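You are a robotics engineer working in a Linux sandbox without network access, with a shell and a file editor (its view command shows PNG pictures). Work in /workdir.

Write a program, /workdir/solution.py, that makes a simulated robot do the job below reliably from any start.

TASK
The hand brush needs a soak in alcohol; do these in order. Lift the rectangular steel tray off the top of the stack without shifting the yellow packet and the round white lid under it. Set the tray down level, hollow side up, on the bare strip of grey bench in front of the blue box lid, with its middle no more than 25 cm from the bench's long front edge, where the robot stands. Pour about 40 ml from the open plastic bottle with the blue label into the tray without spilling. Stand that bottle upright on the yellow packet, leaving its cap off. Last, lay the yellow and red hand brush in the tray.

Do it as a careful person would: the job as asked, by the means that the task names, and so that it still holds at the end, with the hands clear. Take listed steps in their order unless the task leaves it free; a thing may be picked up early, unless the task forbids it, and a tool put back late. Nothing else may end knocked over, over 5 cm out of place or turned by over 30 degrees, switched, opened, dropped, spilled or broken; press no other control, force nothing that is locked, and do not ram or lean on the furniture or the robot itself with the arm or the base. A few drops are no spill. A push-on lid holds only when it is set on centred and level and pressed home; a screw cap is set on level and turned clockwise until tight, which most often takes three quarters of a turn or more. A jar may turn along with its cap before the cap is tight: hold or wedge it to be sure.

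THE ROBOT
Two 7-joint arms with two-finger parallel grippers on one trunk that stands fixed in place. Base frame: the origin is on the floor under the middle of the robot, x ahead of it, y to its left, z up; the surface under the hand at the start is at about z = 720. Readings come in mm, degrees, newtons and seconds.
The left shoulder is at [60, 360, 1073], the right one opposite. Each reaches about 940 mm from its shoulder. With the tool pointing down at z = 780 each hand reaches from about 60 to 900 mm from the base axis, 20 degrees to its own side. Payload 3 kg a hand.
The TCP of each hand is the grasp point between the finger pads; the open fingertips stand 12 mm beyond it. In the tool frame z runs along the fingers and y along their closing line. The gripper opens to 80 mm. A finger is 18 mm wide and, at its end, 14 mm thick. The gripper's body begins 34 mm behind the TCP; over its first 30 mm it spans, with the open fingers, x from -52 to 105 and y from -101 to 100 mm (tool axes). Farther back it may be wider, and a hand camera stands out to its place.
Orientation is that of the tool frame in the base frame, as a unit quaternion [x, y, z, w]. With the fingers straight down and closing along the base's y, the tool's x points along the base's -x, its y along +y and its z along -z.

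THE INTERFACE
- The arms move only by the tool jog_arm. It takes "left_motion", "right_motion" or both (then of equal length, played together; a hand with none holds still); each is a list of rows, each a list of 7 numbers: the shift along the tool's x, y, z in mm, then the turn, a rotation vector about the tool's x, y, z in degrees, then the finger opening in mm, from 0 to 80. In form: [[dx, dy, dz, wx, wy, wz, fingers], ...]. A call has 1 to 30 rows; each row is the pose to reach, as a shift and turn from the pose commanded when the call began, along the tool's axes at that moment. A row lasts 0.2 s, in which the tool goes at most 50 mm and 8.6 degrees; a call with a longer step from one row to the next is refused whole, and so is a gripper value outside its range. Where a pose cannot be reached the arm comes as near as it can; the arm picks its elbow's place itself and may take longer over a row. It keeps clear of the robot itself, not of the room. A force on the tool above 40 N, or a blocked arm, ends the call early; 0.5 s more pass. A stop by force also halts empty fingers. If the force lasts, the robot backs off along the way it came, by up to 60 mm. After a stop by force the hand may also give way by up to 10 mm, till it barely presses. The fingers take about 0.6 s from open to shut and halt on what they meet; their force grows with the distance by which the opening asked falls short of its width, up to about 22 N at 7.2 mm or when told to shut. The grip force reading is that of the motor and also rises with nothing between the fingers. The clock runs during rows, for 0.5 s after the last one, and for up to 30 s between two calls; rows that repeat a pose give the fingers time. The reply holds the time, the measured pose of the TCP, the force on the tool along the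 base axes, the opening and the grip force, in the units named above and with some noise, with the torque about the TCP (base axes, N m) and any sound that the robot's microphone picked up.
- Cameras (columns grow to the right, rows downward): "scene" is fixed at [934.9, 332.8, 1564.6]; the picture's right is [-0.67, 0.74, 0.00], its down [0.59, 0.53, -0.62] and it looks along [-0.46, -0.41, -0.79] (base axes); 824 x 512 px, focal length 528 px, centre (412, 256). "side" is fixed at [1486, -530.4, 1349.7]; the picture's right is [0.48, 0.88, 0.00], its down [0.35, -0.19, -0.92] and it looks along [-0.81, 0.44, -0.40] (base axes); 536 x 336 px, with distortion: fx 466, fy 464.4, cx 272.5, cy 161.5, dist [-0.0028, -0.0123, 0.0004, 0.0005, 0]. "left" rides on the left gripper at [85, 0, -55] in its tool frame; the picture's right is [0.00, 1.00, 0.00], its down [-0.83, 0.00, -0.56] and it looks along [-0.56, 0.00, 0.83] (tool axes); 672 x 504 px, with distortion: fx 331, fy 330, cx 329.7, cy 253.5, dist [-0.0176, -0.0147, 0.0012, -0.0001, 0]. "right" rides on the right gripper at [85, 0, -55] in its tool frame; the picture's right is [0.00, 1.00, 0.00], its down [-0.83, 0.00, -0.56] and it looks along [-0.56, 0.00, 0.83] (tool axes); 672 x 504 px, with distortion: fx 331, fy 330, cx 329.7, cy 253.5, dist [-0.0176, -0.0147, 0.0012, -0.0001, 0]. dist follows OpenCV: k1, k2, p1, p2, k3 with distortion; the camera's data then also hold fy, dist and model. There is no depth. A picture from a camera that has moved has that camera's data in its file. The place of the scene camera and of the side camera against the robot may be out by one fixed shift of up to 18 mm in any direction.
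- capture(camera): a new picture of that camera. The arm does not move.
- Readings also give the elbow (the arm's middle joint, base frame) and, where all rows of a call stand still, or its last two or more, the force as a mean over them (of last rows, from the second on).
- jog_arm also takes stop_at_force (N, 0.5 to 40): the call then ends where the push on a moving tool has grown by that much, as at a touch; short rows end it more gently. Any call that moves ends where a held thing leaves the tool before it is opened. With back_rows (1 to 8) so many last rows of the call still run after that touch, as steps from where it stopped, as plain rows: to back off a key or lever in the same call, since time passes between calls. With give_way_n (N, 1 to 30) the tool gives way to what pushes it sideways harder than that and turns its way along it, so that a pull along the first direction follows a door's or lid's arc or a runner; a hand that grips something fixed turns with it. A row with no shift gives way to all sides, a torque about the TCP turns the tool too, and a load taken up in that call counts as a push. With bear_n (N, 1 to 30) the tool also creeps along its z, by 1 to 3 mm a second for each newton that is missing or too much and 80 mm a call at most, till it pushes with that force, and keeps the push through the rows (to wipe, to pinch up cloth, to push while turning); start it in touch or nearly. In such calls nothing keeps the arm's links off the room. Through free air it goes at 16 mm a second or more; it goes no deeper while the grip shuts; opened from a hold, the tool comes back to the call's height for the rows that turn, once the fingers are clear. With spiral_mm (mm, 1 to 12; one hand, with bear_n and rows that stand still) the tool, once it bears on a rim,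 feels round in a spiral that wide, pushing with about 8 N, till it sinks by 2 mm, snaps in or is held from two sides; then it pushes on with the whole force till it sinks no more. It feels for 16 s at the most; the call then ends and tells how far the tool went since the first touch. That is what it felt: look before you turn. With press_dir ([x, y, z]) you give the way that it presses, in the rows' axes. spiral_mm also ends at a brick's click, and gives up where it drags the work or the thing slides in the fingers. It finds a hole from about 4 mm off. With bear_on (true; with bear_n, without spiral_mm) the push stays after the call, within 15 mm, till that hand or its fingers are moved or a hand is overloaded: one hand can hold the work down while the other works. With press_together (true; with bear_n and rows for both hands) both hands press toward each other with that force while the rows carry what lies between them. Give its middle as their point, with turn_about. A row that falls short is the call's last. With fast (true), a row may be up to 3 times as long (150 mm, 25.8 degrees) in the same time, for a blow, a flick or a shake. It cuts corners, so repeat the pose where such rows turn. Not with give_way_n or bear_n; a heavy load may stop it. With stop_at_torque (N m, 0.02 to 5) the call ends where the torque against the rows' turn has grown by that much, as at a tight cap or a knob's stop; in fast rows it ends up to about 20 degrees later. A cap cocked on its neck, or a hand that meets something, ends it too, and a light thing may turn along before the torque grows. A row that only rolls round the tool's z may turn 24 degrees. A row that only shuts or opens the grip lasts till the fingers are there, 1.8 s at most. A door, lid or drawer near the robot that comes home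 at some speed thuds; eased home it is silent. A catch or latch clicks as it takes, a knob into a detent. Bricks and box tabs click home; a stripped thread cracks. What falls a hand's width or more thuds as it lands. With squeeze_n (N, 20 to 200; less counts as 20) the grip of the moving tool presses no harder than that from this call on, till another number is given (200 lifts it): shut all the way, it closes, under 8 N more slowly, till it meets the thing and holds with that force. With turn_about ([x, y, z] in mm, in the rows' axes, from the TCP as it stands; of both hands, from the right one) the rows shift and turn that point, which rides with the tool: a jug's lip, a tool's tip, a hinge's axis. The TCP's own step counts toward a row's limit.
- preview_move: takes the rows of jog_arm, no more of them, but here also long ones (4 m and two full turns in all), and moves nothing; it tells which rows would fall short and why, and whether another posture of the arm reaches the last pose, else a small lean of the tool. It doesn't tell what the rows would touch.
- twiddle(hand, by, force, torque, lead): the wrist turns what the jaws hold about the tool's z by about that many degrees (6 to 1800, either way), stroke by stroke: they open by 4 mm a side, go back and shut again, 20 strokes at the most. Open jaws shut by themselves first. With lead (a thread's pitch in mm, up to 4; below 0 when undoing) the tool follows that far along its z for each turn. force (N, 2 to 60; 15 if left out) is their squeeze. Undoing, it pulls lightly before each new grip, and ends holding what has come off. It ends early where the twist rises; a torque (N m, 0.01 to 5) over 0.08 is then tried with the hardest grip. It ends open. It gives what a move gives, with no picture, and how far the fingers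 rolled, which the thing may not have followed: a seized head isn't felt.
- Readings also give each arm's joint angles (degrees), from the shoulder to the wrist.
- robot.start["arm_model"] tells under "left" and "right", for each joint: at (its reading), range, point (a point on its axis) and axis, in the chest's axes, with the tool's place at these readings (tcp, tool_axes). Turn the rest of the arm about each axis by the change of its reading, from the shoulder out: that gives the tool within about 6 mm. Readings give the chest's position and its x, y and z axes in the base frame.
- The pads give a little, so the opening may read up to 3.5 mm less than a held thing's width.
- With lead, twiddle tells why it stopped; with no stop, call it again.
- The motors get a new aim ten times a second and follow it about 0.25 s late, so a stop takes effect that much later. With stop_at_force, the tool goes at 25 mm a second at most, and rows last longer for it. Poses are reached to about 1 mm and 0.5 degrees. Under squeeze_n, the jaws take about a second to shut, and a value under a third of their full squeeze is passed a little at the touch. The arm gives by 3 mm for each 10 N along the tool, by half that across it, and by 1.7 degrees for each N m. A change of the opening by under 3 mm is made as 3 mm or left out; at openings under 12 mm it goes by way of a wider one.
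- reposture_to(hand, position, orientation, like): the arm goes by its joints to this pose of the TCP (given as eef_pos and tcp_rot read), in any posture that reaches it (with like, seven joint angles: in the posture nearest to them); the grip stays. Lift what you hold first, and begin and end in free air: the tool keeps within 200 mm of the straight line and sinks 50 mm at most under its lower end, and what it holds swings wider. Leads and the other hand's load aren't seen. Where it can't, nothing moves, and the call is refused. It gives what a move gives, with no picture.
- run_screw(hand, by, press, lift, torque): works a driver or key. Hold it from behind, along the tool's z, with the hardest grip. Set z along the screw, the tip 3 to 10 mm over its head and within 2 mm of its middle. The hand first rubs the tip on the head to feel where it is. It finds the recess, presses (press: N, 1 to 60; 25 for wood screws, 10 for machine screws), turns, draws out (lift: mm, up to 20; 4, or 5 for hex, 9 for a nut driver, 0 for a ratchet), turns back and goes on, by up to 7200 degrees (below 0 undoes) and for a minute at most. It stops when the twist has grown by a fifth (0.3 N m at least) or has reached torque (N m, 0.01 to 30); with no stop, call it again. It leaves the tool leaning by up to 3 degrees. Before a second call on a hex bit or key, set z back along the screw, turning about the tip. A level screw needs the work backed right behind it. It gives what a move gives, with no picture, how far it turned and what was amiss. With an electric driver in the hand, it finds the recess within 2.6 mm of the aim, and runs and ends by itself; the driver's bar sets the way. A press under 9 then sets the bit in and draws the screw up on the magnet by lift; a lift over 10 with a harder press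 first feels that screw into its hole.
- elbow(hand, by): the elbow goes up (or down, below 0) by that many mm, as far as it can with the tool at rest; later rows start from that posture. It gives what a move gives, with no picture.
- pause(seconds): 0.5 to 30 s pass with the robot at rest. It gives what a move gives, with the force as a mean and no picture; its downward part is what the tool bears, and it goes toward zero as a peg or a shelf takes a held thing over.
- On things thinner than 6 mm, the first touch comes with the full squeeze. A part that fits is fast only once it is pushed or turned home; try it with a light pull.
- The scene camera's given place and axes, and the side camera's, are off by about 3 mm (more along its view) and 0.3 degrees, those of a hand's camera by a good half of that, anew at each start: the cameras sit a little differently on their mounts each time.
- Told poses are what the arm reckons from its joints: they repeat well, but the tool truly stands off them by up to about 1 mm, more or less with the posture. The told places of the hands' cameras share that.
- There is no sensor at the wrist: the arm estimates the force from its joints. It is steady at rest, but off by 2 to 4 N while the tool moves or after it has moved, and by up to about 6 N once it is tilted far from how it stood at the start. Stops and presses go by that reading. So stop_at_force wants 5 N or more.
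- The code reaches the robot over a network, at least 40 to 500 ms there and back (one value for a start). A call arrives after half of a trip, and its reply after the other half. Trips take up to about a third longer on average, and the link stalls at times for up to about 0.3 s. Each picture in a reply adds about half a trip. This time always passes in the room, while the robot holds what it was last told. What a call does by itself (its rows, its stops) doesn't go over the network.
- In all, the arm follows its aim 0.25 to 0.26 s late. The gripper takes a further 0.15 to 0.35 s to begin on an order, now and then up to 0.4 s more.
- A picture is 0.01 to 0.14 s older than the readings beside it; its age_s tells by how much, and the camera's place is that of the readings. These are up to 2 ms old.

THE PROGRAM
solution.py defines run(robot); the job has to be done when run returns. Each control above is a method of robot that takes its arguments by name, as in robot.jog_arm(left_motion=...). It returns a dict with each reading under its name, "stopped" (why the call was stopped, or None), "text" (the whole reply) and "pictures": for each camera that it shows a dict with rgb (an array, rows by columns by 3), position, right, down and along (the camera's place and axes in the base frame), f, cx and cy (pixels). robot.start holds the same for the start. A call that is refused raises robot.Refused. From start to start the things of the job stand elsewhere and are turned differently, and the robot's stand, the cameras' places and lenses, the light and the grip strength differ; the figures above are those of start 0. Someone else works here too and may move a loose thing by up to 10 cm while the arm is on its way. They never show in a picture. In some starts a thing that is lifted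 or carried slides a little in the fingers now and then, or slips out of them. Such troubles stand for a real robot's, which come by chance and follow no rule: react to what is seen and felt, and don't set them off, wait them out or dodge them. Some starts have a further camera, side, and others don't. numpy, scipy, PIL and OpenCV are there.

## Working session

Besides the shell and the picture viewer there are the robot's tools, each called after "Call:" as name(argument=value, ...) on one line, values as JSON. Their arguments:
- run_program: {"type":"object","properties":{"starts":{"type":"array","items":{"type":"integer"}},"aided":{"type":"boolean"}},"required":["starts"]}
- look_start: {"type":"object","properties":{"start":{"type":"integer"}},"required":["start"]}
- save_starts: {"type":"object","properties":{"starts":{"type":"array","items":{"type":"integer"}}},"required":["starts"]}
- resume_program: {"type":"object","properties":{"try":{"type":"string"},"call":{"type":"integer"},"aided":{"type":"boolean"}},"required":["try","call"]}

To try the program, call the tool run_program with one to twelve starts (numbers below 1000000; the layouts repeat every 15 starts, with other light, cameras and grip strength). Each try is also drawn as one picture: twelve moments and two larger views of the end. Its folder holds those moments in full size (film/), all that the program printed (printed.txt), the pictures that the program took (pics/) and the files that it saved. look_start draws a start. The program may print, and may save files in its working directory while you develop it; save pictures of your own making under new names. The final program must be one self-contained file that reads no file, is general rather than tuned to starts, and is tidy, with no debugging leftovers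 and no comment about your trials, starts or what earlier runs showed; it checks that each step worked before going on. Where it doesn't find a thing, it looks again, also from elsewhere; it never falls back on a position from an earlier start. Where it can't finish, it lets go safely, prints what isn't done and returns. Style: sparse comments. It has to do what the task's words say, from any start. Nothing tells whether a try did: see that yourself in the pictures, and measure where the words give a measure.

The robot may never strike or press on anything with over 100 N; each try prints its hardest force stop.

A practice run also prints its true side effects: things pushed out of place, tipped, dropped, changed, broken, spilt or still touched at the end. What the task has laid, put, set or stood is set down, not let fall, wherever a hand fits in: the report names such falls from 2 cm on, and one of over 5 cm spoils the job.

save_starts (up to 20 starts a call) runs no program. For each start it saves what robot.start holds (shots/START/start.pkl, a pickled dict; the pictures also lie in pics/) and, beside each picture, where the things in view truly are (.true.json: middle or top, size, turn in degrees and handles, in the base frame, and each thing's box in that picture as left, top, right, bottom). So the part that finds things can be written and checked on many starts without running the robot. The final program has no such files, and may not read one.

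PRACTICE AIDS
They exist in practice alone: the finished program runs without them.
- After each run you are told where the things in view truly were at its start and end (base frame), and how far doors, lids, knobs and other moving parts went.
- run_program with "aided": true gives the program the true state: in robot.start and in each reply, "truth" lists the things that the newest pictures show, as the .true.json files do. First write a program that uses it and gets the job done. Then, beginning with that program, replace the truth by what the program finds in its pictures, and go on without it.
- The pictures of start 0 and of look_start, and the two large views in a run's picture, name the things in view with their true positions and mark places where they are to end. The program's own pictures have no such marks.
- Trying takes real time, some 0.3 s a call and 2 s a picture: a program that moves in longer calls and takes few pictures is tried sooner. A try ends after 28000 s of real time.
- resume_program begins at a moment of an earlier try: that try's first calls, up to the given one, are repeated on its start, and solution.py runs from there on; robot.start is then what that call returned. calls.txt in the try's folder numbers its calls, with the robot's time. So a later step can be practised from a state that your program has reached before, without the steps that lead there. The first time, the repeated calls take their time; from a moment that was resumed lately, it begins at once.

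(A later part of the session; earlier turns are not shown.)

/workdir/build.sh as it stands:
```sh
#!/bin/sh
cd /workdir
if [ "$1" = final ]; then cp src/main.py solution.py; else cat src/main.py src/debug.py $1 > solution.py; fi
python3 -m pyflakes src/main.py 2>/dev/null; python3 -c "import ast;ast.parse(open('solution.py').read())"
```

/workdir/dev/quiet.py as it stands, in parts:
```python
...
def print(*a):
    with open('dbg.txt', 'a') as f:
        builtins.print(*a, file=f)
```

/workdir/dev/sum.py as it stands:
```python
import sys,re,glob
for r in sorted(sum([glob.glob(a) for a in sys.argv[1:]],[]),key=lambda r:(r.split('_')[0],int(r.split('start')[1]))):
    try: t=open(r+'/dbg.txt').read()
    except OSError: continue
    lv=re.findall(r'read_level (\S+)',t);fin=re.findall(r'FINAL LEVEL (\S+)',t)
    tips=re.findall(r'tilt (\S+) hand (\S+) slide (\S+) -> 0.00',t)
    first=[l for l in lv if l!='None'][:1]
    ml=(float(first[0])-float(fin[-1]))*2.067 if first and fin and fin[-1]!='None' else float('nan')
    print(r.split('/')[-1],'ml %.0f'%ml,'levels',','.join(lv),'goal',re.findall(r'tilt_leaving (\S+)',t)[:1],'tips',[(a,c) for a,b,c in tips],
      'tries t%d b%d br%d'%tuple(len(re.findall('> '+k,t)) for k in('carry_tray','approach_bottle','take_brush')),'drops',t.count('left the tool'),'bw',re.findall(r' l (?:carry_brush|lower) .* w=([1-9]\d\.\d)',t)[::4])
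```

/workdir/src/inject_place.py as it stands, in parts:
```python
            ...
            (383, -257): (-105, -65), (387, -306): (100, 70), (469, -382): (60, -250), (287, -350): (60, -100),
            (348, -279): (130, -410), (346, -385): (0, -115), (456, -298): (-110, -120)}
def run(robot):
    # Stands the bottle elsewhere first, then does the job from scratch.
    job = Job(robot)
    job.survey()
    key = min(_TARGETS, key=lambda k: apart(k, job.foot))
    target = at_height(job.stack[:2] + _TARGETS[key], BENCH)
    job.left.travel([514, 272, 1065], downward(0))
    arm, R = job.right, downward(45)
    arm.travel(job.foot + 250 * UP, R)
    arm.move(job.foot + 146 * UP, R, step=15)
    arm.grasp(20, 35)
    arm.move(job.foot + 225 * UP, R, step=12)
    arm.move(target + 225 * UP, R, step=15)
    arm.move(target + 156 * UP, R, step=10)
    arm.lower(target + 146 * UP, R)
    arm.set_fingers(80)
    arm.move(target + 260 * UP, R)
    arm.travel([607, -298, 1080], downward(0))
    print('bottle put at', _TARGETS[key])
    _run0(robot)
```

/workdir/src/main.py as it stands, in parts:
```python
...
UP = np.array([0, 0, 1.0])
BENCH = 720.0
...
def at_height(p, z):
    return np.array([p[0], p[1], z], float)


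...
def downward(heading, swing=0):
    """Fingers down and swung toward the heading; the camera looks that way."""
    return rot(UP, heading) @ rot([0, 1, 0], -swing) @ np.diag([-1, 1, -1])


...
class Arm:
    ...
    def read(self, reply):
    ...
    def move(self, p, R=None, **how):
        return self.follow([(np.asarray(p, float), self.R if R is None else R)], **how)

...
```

```bash
cd /workdir; python3 dev/sum.py 'runs/030*' 2>&1 | cut -c1-200; grep -v "pic\|snap\|fits\|tilt" runs/030_start5/dbg.txt | tail -42 | cut -c1-210
```

```text
030_start0 ml 37 levels 61.00,43.75,43.25 goal ['87.14'] tips [('87.13', '-0.11')] tries t1 b1 br1 drops 0 bw ['29.7']
030_start2 ml 35 levels 59.50,41.50,42.75 goal ['87.52'] tips [('87.52', '0.05')] tries t1 b1 br1 drops 0 bw ['29.2']
030_start3 ml 35 levels 76.75,59.50,59.75 goal ['83.29'] tips [('83.06', '0.18')] tries t1 b1 br1 drops 0 bw ['29.5']
030_start4 ml nan levels  goal [] tips [] tries t0 b0 br0 drops 1 bw []
030_start5 ml 44 levels 60.75,38.75,39.25 goal ['87.21'] tips [('87.38', '-3.51')] tries t1 b1 br2 drops 1 bw ['22.6']
030_start6 ml 38 levels 77.75,60.25,59.50 goal ['83.05'] tips [('82.98', '-0.01')] tries t1 b1 br1 drops 0 bw ['29.1']
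030_start7 ml nan levels  goal [] tips [] tries t0 b0 br0 drops 0 bw []
030_start9 ml 36 levels 61.50,58.25,None,None,42.75,44.00 goal ['87.02'] tips [('63.43', '3.68'), ('86.91', '0.26')] tries t1 b3 br2 drops 1 bw ['29.3', '22.4']
030_start10 ml 39 levels 67.75,49.00,49.00 goal ['85.47'] tips [('85.39', '0.08')] tries t1 b1 br1 drops 0 bw ['29.6']
030_start11 ml nan levels  goal [] tips [] tries t0 b0 br0 drops 0 bw []
030_start12 ml 37 levels 71.75,53.25,54.00 goal ['84.49'] tips [('84.69', '0.19')] tries t1 b1 br1 drops 0 bw ['29.4']
030_start14 ml 34 levels 58.75,41.75,42.25 goal ['87.72'] tips [('87.59', '0.70')] tries t1 b1 br1 drops 0 bw ['29.2', '28.9']
  > read_level 39.25
FINAL LEVEL 39.25
154 r go [420, -380, 999] q=[-23, 4, -7, 138, 49, 101, 28] w=79.7 
  > find_tray ([404.64, 213.93, 737.14], R[-90.0, -0.0, -0.1])
  > watch_tray 0.27
158 l travel [560, 180, 1060] q=[7, -5, 13, 127, 0, 53, 10] w=79.7 
  > find_brush ([808.04, 91.92, 742.0], [0.3, -0.95, -0.0])
161 l travel [773, 77, 925] q=[18, 50, 5, 64, -4, 66, 14] w=79.7 
  > find_brush ([809.17, 91.63, 742.0], [0.3, -0.95, -0.0])
164 l take_brush [791, 68, 858] q=[12, 52, 13, 76, -19, 40, -41] w=79.7 
  > find_brush ([810.4, 90.29, 742.0], [0.3, -0.95, -0.0])
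166 l take_brush [809, 62, 784] q=[14, 64, 12, 64, -19, 39, -42] w=41.8 
  > find_brush ([810.78, 89.7, 742.0], [0.31, -0.95, -0.0])
168 l take_brush [820, 59, 741] q=[15, 74, 12, 53, -19, 40, -43] w=41.8 
170 l set_fingers [820, 59, 741] q=[15, 74, 12, 53, -19, 40, -43] w=29.3 
  > take_brush ([810.78, 89.7, 742.0], [0.31, -0.95, -0.0])
172 l carry_brush [820, 58, 763] q=[15, 71, 12, 56, -19, 41, -43] w=0.0 stopped in row 4 (left hand): the held thing left the tool; the commanded pose is now the 
174 l pause [820, 58, 763] q=[15, 71, 12, 56, -19, 41, -43] w=0.0 
175 l set_fingers [820, 58, 763] q=[15, 71, 12, 56, -19, 41, -42] w=43.4 
177 l withdraw [811, 60, 801] q=[14, 63, 12, 64, -19, 40, -42] w=43.4 
178 l withdraw [836, 61, 900] q=[14, 60, 14, 55, -17, 53, -45] w=43.4 
180 l travel [786, 43, 925] q=[21, 58, 6, 49, -5, 72, 15] w=43.4 
  > find_brush ([815.73, 91.33, 742.0], [0.4, -0.91, 0.0])
183 l take_brush [799, 65, 857] q=[15, 54, 10, 72, -17, 42, -36] w=79.4 
  > find_brush ([817.8, 88.22, 742.0], [0.38, -0.92, 0.0])
185 l take_brush [820, 60, 786] q=[16, 67, 9, 59, -17, 42, -38] w=41.5 
  > find_brush ([818.56, 86.71, 742.0], [0.38, -0.92, 0.0])
188 l take_brush [830, 57, 741] q=[18, 78, 9, 45, -16, 44, -40] w=41.3 
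190 l set_fingers [830, 57, 740] q=[18, 78, 9, 45, -16, 44, -40] w=22.6 
  > take_brush ([818.56, 86.71, 742.0], [0.38, -0.92, 0.0])
191 l carry_brush [830, 57, 760] q=[17, 74, 9, 49, -16, 44, -39] w=22.6 
193 l carry_brush [815, 60, 818] q=[16, 62, 10, 63, -17, 43, -38] w=22.6 
198 l carry_brush [412, 237, 770] q=[29, 23, -16, 164, -25, -23, -52] w=22.6 
201 l lower [412, 237, 756] q=[30, 26, -16, 162, -24, -25, -52] w=22.6 stopped in row 12 (left hand): the force on the tool changed by as much as was asked; the 
203 l set_fingers [412, 237, 756] q=[29, 26, -16, 162, -24, -25, -52] w=43.4 
204 l withdraw [402, 242, 795] q=[29, 16, -18, 167, -26, -19, -52] w=43.4 
207 l withdraw [428, 242, 900] q=[-33, -18, 62, 163, 58, 17, -116] w=43.4 
209 l go [404, 244, 930] q=[-37, -32, 62, 159, 41, 46, -101] w=79.4 
  > find_tray ([404.13, 214.66, 736.78], R[-89.9, -0.2, 0.8])
  > find_brush ([403.81, 275.65, 747.78], [-0.04, -1.0, -0.0])
  > brush_in_tray True
212 l go [481, 489, 1019] q=[-61, -20, 43, 143, 17, 54, -120] w=79.4 
```

```bash
cd /workdir; grep -n "left the\|approach_bottle [TF]\|carry_tray [TF]\|take_brush [N(]\|drain\|put_bottle\|set_bottle_down\|shed" runs/030_start9/dbg.txt | cut -c1-170
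```

```text
63:  > carry_tray True
93:  > approach_bottle True
132:  > drain False
151:130 r set_bottle_down [529, 116, 826] q=[21, 39, 20, 114, 136, 41, 10] w=53.4 
156:136 r set_bottle_down [510, 60, 823] q=[16, 35, 19, 124, 134, 48, 9] w=80.0 
158:138 r set_bottle_down [494, 11, 842] q=[12, 28, 19, 133, 131, 52, 10] w=80.0 
160:139 r set_bottle_down [480, -26, 847] q=[9, 24, 18, 140, 128, 55, 10] w=80.0 
184:  > approach_bottle True
199:156 r set_bottle_down [527, 113, 856] q=[18, 36, 22, 117, 135, 45, 10] w=45.4 
204:162 r set_bottle_down [508, 57, 853] q=[13, 31, 22, 127, 133, 51, 9] w=80.0 
206:163 r set_bottle_down [493, 9, 874] q=[9, 24, 21, 136, 130, 55, 11] w=80.0 
208:165 r set_bottle_down [480, -28, 878] q=[6, 20, 20, 142, 127, 58, 12] w=80.0 
232:  > approach_bottle True
293:  > drain True
310:223 r set_bottle_down [430, 47, 859] q=[10, 31, 21, 127, 87, 63, 24] w=52.8 
315:229 r set_bottle_down [450, -10, 854] q=[6, 30, 17, 128, 81, 68, 24] w=80.0 
317:231 r set_bottle_down [467, -56, 875] q=[2, 27, 14, 129, 76, 72, 26] w=80.0 
319:232 r set_bottle_down [482, -94, 880] q=[-1, 26, 12, 129, 72, 76, 27] w=80.0 
343:  > take_brush ([859.09, 140.24, 742.0], [0.3, -0.95, -0.0])
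346:257 l carry_brush [631, 212, 813] q=[-17, 33, 28, 124, -13, 18, -72] w=0.0 stopped in row 12 (left hand): the held thing left the tool; the commanded pose is now the
362:  > take_brush ([631.01, 231.76, 742.0], [0.64, -0.77, 0.0])
```

```bash
cd /workdir; grep -n "stopped" runs/030_start5/dbg.txt | cut -c1-230; grep -n "stopped" -B8 -A6 runs/030_start5/dbg.txt | grep -v "pic" | sed -n 1,60p | cut -c1-170
```

```text
20:23 r set_fingers [402, -349, 865] q=[-6, -9, 8, 166, 4, 22, -46] w=27.6 stopped in row 1 (right hand): the force on the tool passed its limit at 40 N (the reading
24:32 r lower [504, -186, 870] q=[2, 9, 18, 142, -6, 29, -20] w=27.6 stopped in row 7 (right hand): the force on the tool changed by as much as was asked; the 
25:34 r lower [504, -186, 870] q=[2, 9, 18, 142, -6, 29, -20] w=27.6 stopped in row 3 (right hand): the force on the tool changed by as much as was asked; the 
62:72 l lower [448, 216, 742] q=[11, 26, 7, 145, -2, 18, -70] w=2.4 stopped in row 12 (left hand): the force on the tool changed by as much as was asked; the 
175:145 r lower [384, -8, 849] q=[5, 28, 20, 137, 86, 69, 17] w=52.8 stopped in row 9 (right hand): the force on the tool changed by as much as was asked; the 
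206:172 l carry_brush [820, 58, 763] q=[15, 71, 12, 56, -19, 41, -43] w=0.0 stopped in row 4 (left hand): the held thing left the tool; the commanded pose is now the 
228:201 l lower [412, 237, 756] q=[30, 26, -16, 162, -24, -25, -52] w=22.6 stopped in row 12 (left hand): the force on the tool changed by as much as was asked; the 
12-    snap calibrate ([1.33, 0.05, -2.65], 0.61)
13-  > find_tray ([378.77, -1.61, 780.28], R[-89.7, 0.9, -1.0])
14-  > find_front_edge ([239.77, -1.61, 720.0], [1.0, 0.01, 0.0])
15-  > find_bottle [401.94, -348.89, 718.31]
16-    fits [0.62, 0.62, 0.61, 0.41, 0.41]
17-17 l travel [514, 272, 1065] q=[8, -14, 3, 135, 1, 59, 10] w=79.9 
18-19 r travel [402, -348, 968] q=[-5, -28, 8, 163, 5, 44, -47] w=79.9 
19-21 r run [402, -349, 864] q=[-6, -8, 8, 166, 4, 22, -46] w=79.9 
20:23 r set_fingers [402, -349, 865] q=[-6, -9, 8, 166, 4, 22, -46] w=27.6 stopped in row 1 (right hand): the force on the tool passed its limit at 40 N (the reading
21-25 r run [403, -350, 942] q=[-5, -24, 8, 165, 5, 39, -46] w=27.6 
22-28 r run [502, -186, 946] q=[2, -2, 20, 141, 1, 40, -24] w=27.6 
23-30 r run [504, -187, 876] q=[2, 8, 18, 142, -5, 30, -20] w=27.6 
24:32 r lower [504, -186, 870] q=[2, 9, 18, 142, -6, 29, -20] w=27.6 stopped in row 7 (right hand): the force on the tool changed by as much as was asked; the 
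25:34 r lower [504, -186, 870] q=[2, 9, 18, 142, -6, 29, -20] w=27.6 stopped in row 3 (right hand): the force on the tool changed by as much as was asked; the 
26-36 r set_fingers [504, -186, 870] q=[2, 9, 18, 142, -6, 29, -20] w=79.7 
27-37 r run [503, -186, 980] q=[2, -5, 19, 139, 3, 46, -26] w=79.7 
28-39 r travel [607, -299, 1080] q=[-6, 0, 12, 117, 0, 63, 6] w=79.7 
29-0 l __init__ [555, 180, 1024] q=[15, -1, 5, 127, 0, 54, 20] w=79.9 
30-0 r __init__ [630, -286, 1020] q=[5, 8, 2, 117, 0, 56, 8] w=79.9 
31-41 r travel [399, -582, 1006] q=[-37, 21, -18, 116, 42, 118, 23] w=79.7 
--
55-    snap carry_tray ([380.32, -0.35, 779.81, -89.77, 0.23, -0.05], 0.63)
56-60 l carry_tray [424, 0, 782] q=[29, 28, 14, 130, -4, 28, -45] w=25.7 
57-62 l set_fingers [424, 0, 784] q=[28, 28, 14, 130, -3, 29, -46] w=2.4 
58-63 l carry_tray [423, 0, 807] q=[28, 24, 15, 131, -2, 31, -45] w=2.2 
59-66 l carry_tray [448, 215, 809] q=[10, 13, 9, 148, 1, 26, -72] w=2.2 
60-68 l carry_tray [448, 216, 754] q=[11, 23, 7, 146, -1, 18, -70] w=2.2 
62:72 l lower [448, 216, 742] q=[11, 26, 7, 145, -2, 18, -70] w=2.4 stopped in row 12 (left hand): the force on the tool changed by as much as was asked; the 
63-  > carry_tray True
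64-73 l set_fingers [447, 215, 741] q=[11, 26, 7, 145, -2, 17, -70] w=24.2 
65-74 l withdraw [453, 216, 781] q=[10, 19, 9, 146, 0, 23, -71] w=24.2 
66-76 l withdraw [477, 216, 900] q=[8, 2, 11, 143, 3, 42, -74] w=24.2 
67-78 l go [405, 216, 940] q=[11, -18, 13, 159, 6, 38, -72] w=79.7 
--
167-141 r carry_bottle [384, -9, 864] q=[5, 26, 20, 138, 86, 70, 19] w=52.8 
169-  > find_packet [380.29, -2.94, 762.0]
171-    snap check ([1.43, -1.18, 3.6, -3.48, -0.22], 0.55)
172-142 r set_bottle_down [384, -9, 859] q=[5, 26, 20, 138, 86, 70, 18] w=52.8 
174-    snap check ([1.46, -1.19, 3.57, -3.47, -0.25], 0.55)
175:145 r lower [384, -8, 849] q=[5, 28, 20, 137, 86, 69, 17] w=52.8 stopped in row 9 (right hand): the force on the tool changed by as much as was asked; the 
176-146 r set_fingers [384, -8, 849] q=[5, 28, 20, 137, 86, 69, 17] w=79.7 
177-148 r set_bottle_down [403, -65, 854] q=[0, 26, 16, 138, 79, 74, 18] w=79.7 
179-150 r set_bottle_down [421, -113, 875] q=[-3, 23, 12, 138, 73, 79, 20] w=79.7 
181-151 r set_bottle_down [435, -149, 879] q=[-6, 23, 10, 137, 69, 82, 21] w=79.7 
--
199-  > find_brush ([810.4, 90.29, 742.0], [0.3, -0.95, -0.0])
200-166 l take_brush [809, 62, 784] q=[14, 64, 12, 64, -19, 39, -42] w=41.8 
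202-  > find_brush ([810.78, 89.7, 742.0], [0.31, -0.95, -0.0])
203-168 l take_brush [820, 59, 741] q=[15, 74, 12, 53, -19, 40, -43] w=41.8 
204-170 l set_fingers [820, 59, 741] q=[15, 74, 12, 53, -19, 40, -43] w=29.3 
205-  > take_brush ([810.78, 89.7, 742.0], [0.31, -0.95, -0.0])
206:172 l carry_brush [820, 58, 763] q=[15, 71, 12, 56, -19, 41, -43] w=0.0 stopped in row 4 (left hand): the held thing left the tool; the commanded pose is now the 
207-174 l pause [820, 58, 763] q=[15, 71, 12, 56, -19, 41, -43] w=0.0 
208-175 l set_fingers [820, 58, 763] q=[15, 71, 12, 56, -19, 41, -42] w=43.4 
209-177 l withdraw [811, 60, 801] q=[14, 63, 12, 64, -19, 40, -42] w=43.4 
210-178 l withdraw [836, 61, 900] q=[14, 60, 14, 55, -17, 53, -45] w=43.4 
211-180 l travel [786, 43, 925] q=[21, 58, 6, 49, -5, 72, 15] w=43.4 
--
220-188 l take_brush [830, 57, 741] q=[18, 78, 9, 45, -16, 44, -40] w=41.3 
221-190 l set_fingers [830, 57, 740] q=[18, 78, 9, 45, -16, 44, -40] w=22.6 
```

```bash
cd /workdir; python3 - <<'E'
s=open('src/inject_place.py').read()
s=s.replace("arm, R = job.right, downward(45)","arm, R = job.right, downward(45) if min(job.foot[0], target[0]) > 300 or key in ((420, -232), (383, -257)) else downward(0, -28)")
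s=s.replace("arm.move(job.foot + 146 * UP, R, step=15)","arm.move(at_height(job.foot, BENCH + 147), R, step=15)")
s=s.replace("(346, -385): (0, -115)","(346, -385): (0, -112)")
open('src/inject_place.py','w').write(s)
E
./build.sh src/inject_place.py
```

```text
(no output)
```

Call:
run_program(starts=[1,8,13,19,7,11])

```text
start 1: the program ran to its end; ended at 233 s after 159 calls; force stops 0; side effects: none; picture: runs/031_start1/film.png
truly, at the start (base frame, mm): steel dish for used swabs middle [430.0, 50.0, 771.0], turned -90.0 degrees; bench front top [428.0, 220.0, 720.0], turned -90.0 degrees; alcohol refill bottle middle [386.0, -75.0, 795.0], turned -88.0 degrees; yellow taped packet middle [430.0, 50.0, 747.0], turned -90.0 degrees; yellow hand brush middle [870.0, 112.0, 732.0], turned -73.0 degrees; blue screw cap middle [550.0, -200.0, 728.0], turned -90.0 degrees; white pail lid middle [430.0, 50.0, 726.0], turned -90.0 degrees; white wipe middle [825.0, -41.0, 750.0], its own corners [[820.0, 37.0, 747.0], [758.0, -105.0, 721.0], [872.0, -129.0, 720.0], [844.0, 31.0, 744.0]], 58% lying open; yellow tape roll middle [830.0, 2.0, 735.0], turned -50.0 degrees
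truly, at the end (base frame, mm): steel dish for used swabs middle [455.0, 265.0, 729.0], turned -90.0 degrees; bench front top [428.0, 220.0, 720.0], turned -90.0 degrees; alcohol refill bottle middle [427.0, 48.0, 837.0], turned -41.0 degrees; yellow taped packet middle [430.0, 50.0, 747.0], turned -90.0 degrees; yellow hand brush middle [455.0, 290.0, 738.0], turned -92.0 degrees; blue screw cap middle [550.0, -200.0, 728.0], turned -90.0 degrees; cream brush cup middle [660.0, -520.0, 768.0], turned -90.0 degrees; black right sandal middle [766.0, 309.0, 760.0], turned 136.0 degrees
truly, parts that move: steel pump dish slides from 0 (shut) to 6 (open) mm: -0 at the start, -0 to -0 on the way, -0 at the end
bottle put at (130, -410)
Poured about 37 ml.
All steps are done.

start 8: the program ran to its end; ended at 225 s after 131 calls; force stops 0; side effects: none; picture: runs/031_start8/film.png
truly, at the start (base frame, mm): steel dish for used swabs middle [430.0, 50.0, 771.0], turned -90.0 degrees; bench front top [428.0, 220.0, 720.0], turned -90.0 degrees; alcohol refill bottle middle [383.0, -257.0, 795.0], turned 8.0 degrees; yellow taped packet middle [430.0, 50.0, 747.0], turned -90.0 degrees; yellow hand brush middle [870.0, 112.0, 732.0], turned -73.0 degrees; white pail lid middle [430.0, 50.0, 726.0], turned -90.0 degrees; blue screw cap middle [550.0, -200.0, 728.0], turned -90.0 degrees; black right sandal middle [766.0, 309.0, 760.0], turned 136.0 degrees; pale blue toothbrush middle [765.0, 141.0, 727.0], turned 95.0 degrees
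truly, at the end (base frame, mm): steel dish for used swabs middle [456.0, 264.0, 729.0], turned -90.0 degrees; bench front top [428.0, 220.0, 720.0], turned -90.0 degrees; alcohol refill bottle middle [428.0, 50.0, 837.0], turned 11.0 degrees; yellow taped packet middle [430.0, 50.0, 747.0], turned -90.0 degrees; yellow hand brush middle [455.0, 289.0, 738.0], turned -91.0 degrees; blue screw cap middle [550.0, -200.0, 728.0], turned -90.0 degrees; cream brush cup middle [660.0, -520.0, 768.0], turned -90.0 degrees; black right sandal middle [766.0, 309.0, 760.0], turned 136.0 degrees
truly, parts that move: steel pump dish slides from 0 (shut) to 6 (open) mm: -0 at the start, -0 to -0 on the way, -0 at the end
bottle put at (-105, -65)
Poured about 40 ml.
All steps are done.

start 13: the program ran to its end; ended at 250 s after 131 calls; force stops 0; side effects: none; picture: runs/031_start13/film.png
truly, at the start (base frame, mm): steel dish for used swabs middle [380.0, 0.0, 771.0], turned -90.0 degrees; bench front top [378.0, 170.0, 720.0], turned -90.0 degrees; alcohol refill bottle middle [346.0, -385.0, 795.0], turned -36.0 degrees; yellow taped packet middle [380.0, 0.0, 747.0], turned -90.0 degrees; yellow hand brush middle [820.0, 62.0, 732.0], turned -73.0 degrees; blue screw cap middle [500.0, -250.0, 728.0], turned -90.0 degrees; black right sandal middle [716.0, 259.0, 760.0], turned 136.0 degrees; pale blue toothbrush middle [715.0, 91.0, 727.0], turned 95.0 degrees; white wipe middle [775.0, -91.0, 750.0], its own corners [[769.0, -13.0, 747.0], [708.0, -155.0, 721.0], [822.0, -179.0, 720.0], [794.0, -19.0, 744.0]], 58% lying open; steel pump dish middle [930.0, 242.0, 815.0], slid to -0.0 (shut 0.0, open 6.0); steel pump collar middle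 [930.0, 242.0, 768.0], turned -81.0 degrees; cream brush cup middle [610.0, -570.0, 768.0], turned -90.0 degrees; yellow tape roll middle [780.0, -48.0, 735.0], turned -50.0 degrees
truly, at the end (base frame, mm): steel dish for used swabs middle [405.0, 214.0, 729.0], turned -90.0 degrees; bench front top [378.0, 170.0, 720.0], turned -90.0 degrees; alcohol refill bottle middle [378.0, -2.0, 837.0], turned -18.0 degrees; yellow taped packet middle [380.0, 0.0, 747.0], turned -90.0 degrees; yellow hand brush middle [405.0, 238.0, 738.0], turned -91.0 degrees; blue screw cap middle [500.0, -250.0, 728.0], turned -90.0 degrees; cream brush cup middle [610.0, -570.0, 768.0], turned -90.0 degrees; black right sandal middle [716.0, 259.0, 760.0], turned 136.0 degrees
truly, parts that move: steel pump dish slides from 0 (shut) to 6 (open) mm: -0 at the start, -0 to -0 on the way, -0 at the end
bottle put at (0, -112)
Poured about 43 ml.
All steps are done.

start 19: the program ran to its end; ended at 196 s after 133 calls; force stops 0; side effects: none; picture: runs/031_start19/film.png
truly, at the start (base frame, mm): steel dish for used swabs middle [380.0, 50.0, 771.0], turned -90.0 degrees; bench front top [378.0, 220.0, 720.0], turned -90.0 degrees; alcohol refill bottle middle [420.0, -232.0, 795.0], turned 78.0 degrees; yellow taped packet middle [380.0, 50.0, 747.0], turned -90.0 degrees; yellow hand brush middle [820.0, 112.0, 732.0], turned -73.0 degrees; black right sandal middle [716.0, 309.0, 760.0], turned 136.0 degrees; pale blue toothbrush middle [715.0, 141.0, 727.0], turned 95.0 degrees; white wipe middle [775.0, -41.0, 750.0], its own corners [[770.0, 37.0, 747.0], [708.0, -105.0, 721.0], [822.0, -129.0, 720.0], [794.0, 31.0, 744.0]], 58%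 lying open; blue screw cap middle [500.0, -200.0, 728.0], turned -90.0 degrees; steel pump dish middle [930.0, 292.0, 815.0], slid to -0.0 (shut 0.0, open 6.0); steel pump collar middle [930.0, 292.0, 768.0], turned -81.0 degrees; yellow tape roll middle [780.0, 2.0, 735.0], turned -50.0 degrees; cotton swab middle [868.0, 439.0, 747.0], turned -74.0 degrees; cotton swab middle [867.0, 434.0, 741.0], turned -66.0 degrees; glass pump bottle middle [930.0, 292.0, 760.0], turned -81.0 degrees; cotton swab middle [865.0, 445.0, 743.0], turned -99.0 degrees
truly, at the end (base frame, mm): steel dish for used swabs middle [404.0, 264.0, 729.0], turned -90.0 degrees; bench front top [378.0, 220.0, 720.0], turned -90.0 degrees; alcohol refill bottle middle [382.0, 47.0, 837.0], turned 79.0 degrees; yellow taped packet middle [380.0, 50.0, 747.0], turned -90.0 degrees; yellow hand brush middle [405.0, 286.0, 738.0], turned -91.0 degrees; blue screw cap middle [500.0, -200.0, 728.0], turned -90.0 degrees; cream brush cup middle [610.0, -520.0, 768.0], turned -90.0 degrees; black right sandal middle [716.0, 309.0, 760.0], turned 136.0 degrees
truly, parts that move: steel pump dish slides from 0 (shut) to 6 (open) mm: -0 at the start, -0 to -0 on the way, -0 at the end
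bottle put at (-105, -60)
Poured about 45 ml.
All steps are done.

start 7: the program ran to its end; ended at 200 s after 130 calls; force stops 0; side effects: none; picture: runs/031_start7/film.png
truly, at the start (base frame, mm): steel dish for used swabs middle [380.0, 0.0, 771.0], turned -90.0 degrees; bench front top [378.0, 170.0, 720.0], turned -90.0 degrees; alcohol refill bottle middle [504.0, -39.0, 795.0], turned -101.0 degrees; yellow taped packet middle [380.0, 0.0, 747.0], turned -90.0 degrees; yellow hand brush middle [820.0, 62.0, 732.0], turned -73.0 degrees; blue screw cap middle [500.0, -250.0, 728.0], turned -90.0 degrees; black right sandal middle [716.0, 259.0, 760.0], turned 136.0 degrees; white wipe middle [775.0, -91.0, 750.0], its own corners [[769.0, -13.0, 747.0], [708.0, -155.0, 721.0], [822.0, -179.0, 720.0], [794.0, -19.0, 744.0]], 58% lying open; pale blue toothbrush middle [715.0, 91.0, 727.0], turned 95.0 degrees; white pail lid middle [380.0, 0.0, 726.0], turned -90.0 degrees; yellow tape roll middle [780.0, -48.0, 735.0], turned -50.0 degrees; cream brush cup middle [610.0, -570.0, 768.0], turned -90.0 degrees
truly, at the end (base frame, mm): steel dish for used swabs middle [408.0, 215.0, 729.0], turned -90.0 degrees; bench front top [378.0, 170.0, 720.0], turned -90.0 degrees; alcohol refill bottle middle [379.0, -3.0, 837.0], turned -101.0 degrees; yellow taped packet middle [380.0, 0.0, 747.0], turned -90.0 degrees; yellow hand brush middle [408.0, 238.0, 738.0], turned -91.0 degrees; blue screw cap middle [500.0, -250.0, 728.0], turned -90.0 degrees; cream brush cup middle [610.0, -570.0, 768.0], turned -90.0 degrees; black right sandal middle [716.0, 259.0, 760.0], turned 136.0 degrees
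truly, parts that move: steel pump dish slides from 0 (shut) to 6 (open) mm: -0 at the start, -0 to -0 on the way, -0 at the end
bottle put at (-112, -400)
Poured about 40 ml.
All steps are done.

start 11: the program ran to its end; ended at 195 s after 130 calls; force stops 0; side effects: none; picture: runs/031_start11/film.png
truly, at the start (base frame, mm): steel dish for used swabs middle [380.0, 0.0, 771.0], turned -90.0 degrees; bench front top [378.0, 170.0, 720.0], turned -90.0 degrees; alcohol refill bottle middle [287.0, -350.0, 795.0], turned 156.0 degrees; yellow taped packet middle [380.0, 0.0, 747.0], turned -90.0 degrees; yellow hand brush middle [820.0, 62.0, 732.0], turned -73.0 degrees; blue screw cap middle [500.0, -250.0, 728.0], turned -90.0 degrees; black right sandal middle [716.0, 259.0, 760.0], turned 136.0 degrees; white pail lid middle [380.0, 0.0, 726.0], turned -90.0 degrees; pale blue toothbrush middle [715.0, 91.0, 727.0], turned 95.0 degrees; white wipe middle [775.0, -91.0, 750.0], its own corners [[769.0, -13.0, 747.0], [708.0, -155.0, 721.0], [822.0, -179.0, 720.0], [794.0, -19.0, 744.0]], 58% lying open
truly, at the end (base frame, mm): steel dish for used swabs middle [406.0, 214.0, 729.0], turned -90.0 degrees; bench front top [378.0, 170.0, 720.0], turned -90.0 degrees; alcohol refill bottle middle [378.0, -5.0, 837.0], turned -173.0 degrees; yellow taped packet middle [380.0, 0.0, 747.0], turned -90.0 degrees; yellow hand brush middle [406.0, 238.0, 738.0], turned -90.0 degrees; blue screw cap middle [500.0, -250.0, 728.0], turned -90.0 degrees; cream brush cup middle [610.0, -570.0, 768.0], turned -90.0 degrees; black right sandal middle [716.0, 259.0, 760.0], turned 136.0 degrees
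truly, parts that move: steel pump dish slides from 0 (shut) to 6 (open) mm: -0 at the start, -0 to -0 on the way, -0 at the end
bottle put at (60, -100)
Poured about 35 ml.
All steps are done.
```

```bash
cd /workdir; ./build.sh final; python3 - <<'E'
import ast,re,collections
src=open('solution.py').read()
t=ast.parse(src)
names=set()
for n in ast.walk(t):
    if isinstance(n,(ast.FunctionDef,ast.ClassDef)): names.add(n.name)
    if isinstance(n,ast.Name) and isinstance(n.ctx,ast.Store): names.add(n.id)
    if isinstance(n,ast.Attribute) and isinstance(n.ctx,ast.Store): names.add(n.attr)
    if isinstance(n,ast.arg): names.add(n.arg)
for x in sorted(names):
    if len(re.findall(r'\b'+x+r'\b',src))<2: print('once',x)
# locals stored but never loaded
for f in ast.walk(t):
    if isinstance(f,ast.FunctionDef):
        st={n.id for n in ast.walk(f) if isinstance(n,ast.Name) and isinstance(n.ctx,ast.Store)}|{a.arg for a in f.args.args}
        ld={n.id for n in ast.walk(f) if isinstance(n,ast.Name) and isinstance(n.ctx,ast.Load)}
        if st-ld-{'_','self'}: print(f.name,st-ld)
print(max(map(len,src.splitlines())), len(src.splitlines()))
print([l.strip() for l in src.splitlines() if '#' in l and '-----' not in l])
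E
grep -n "open(\|truth\|pickle\|json" solution.py; cp src/main.py src/main_v5.py
```

```text
posed_rim {'guess', 'view'}
pads {'guess'}
125 1115
["# The bottle's outer radius over its height.", "# In units of the picture's grain.", '# Rows of point, tangent and the brighter side (1 right, -1 left, 0 either).', '# The flow dies away while the liquid still stands a little above the lip, more so at steep tilts.', '# The angle shows best while the bottle is upright.', "# Where the tray's wall runs between the fingers, their tips stay above it.", '# It lay on its side; let go leaning, with the handle on the rim, it rolls onto its bristles.', '# It lay on its back, so the handle has to slope up over the rim.', '# The brush may settle flat against the leaning pads, so half of the lean is taken back.']
```

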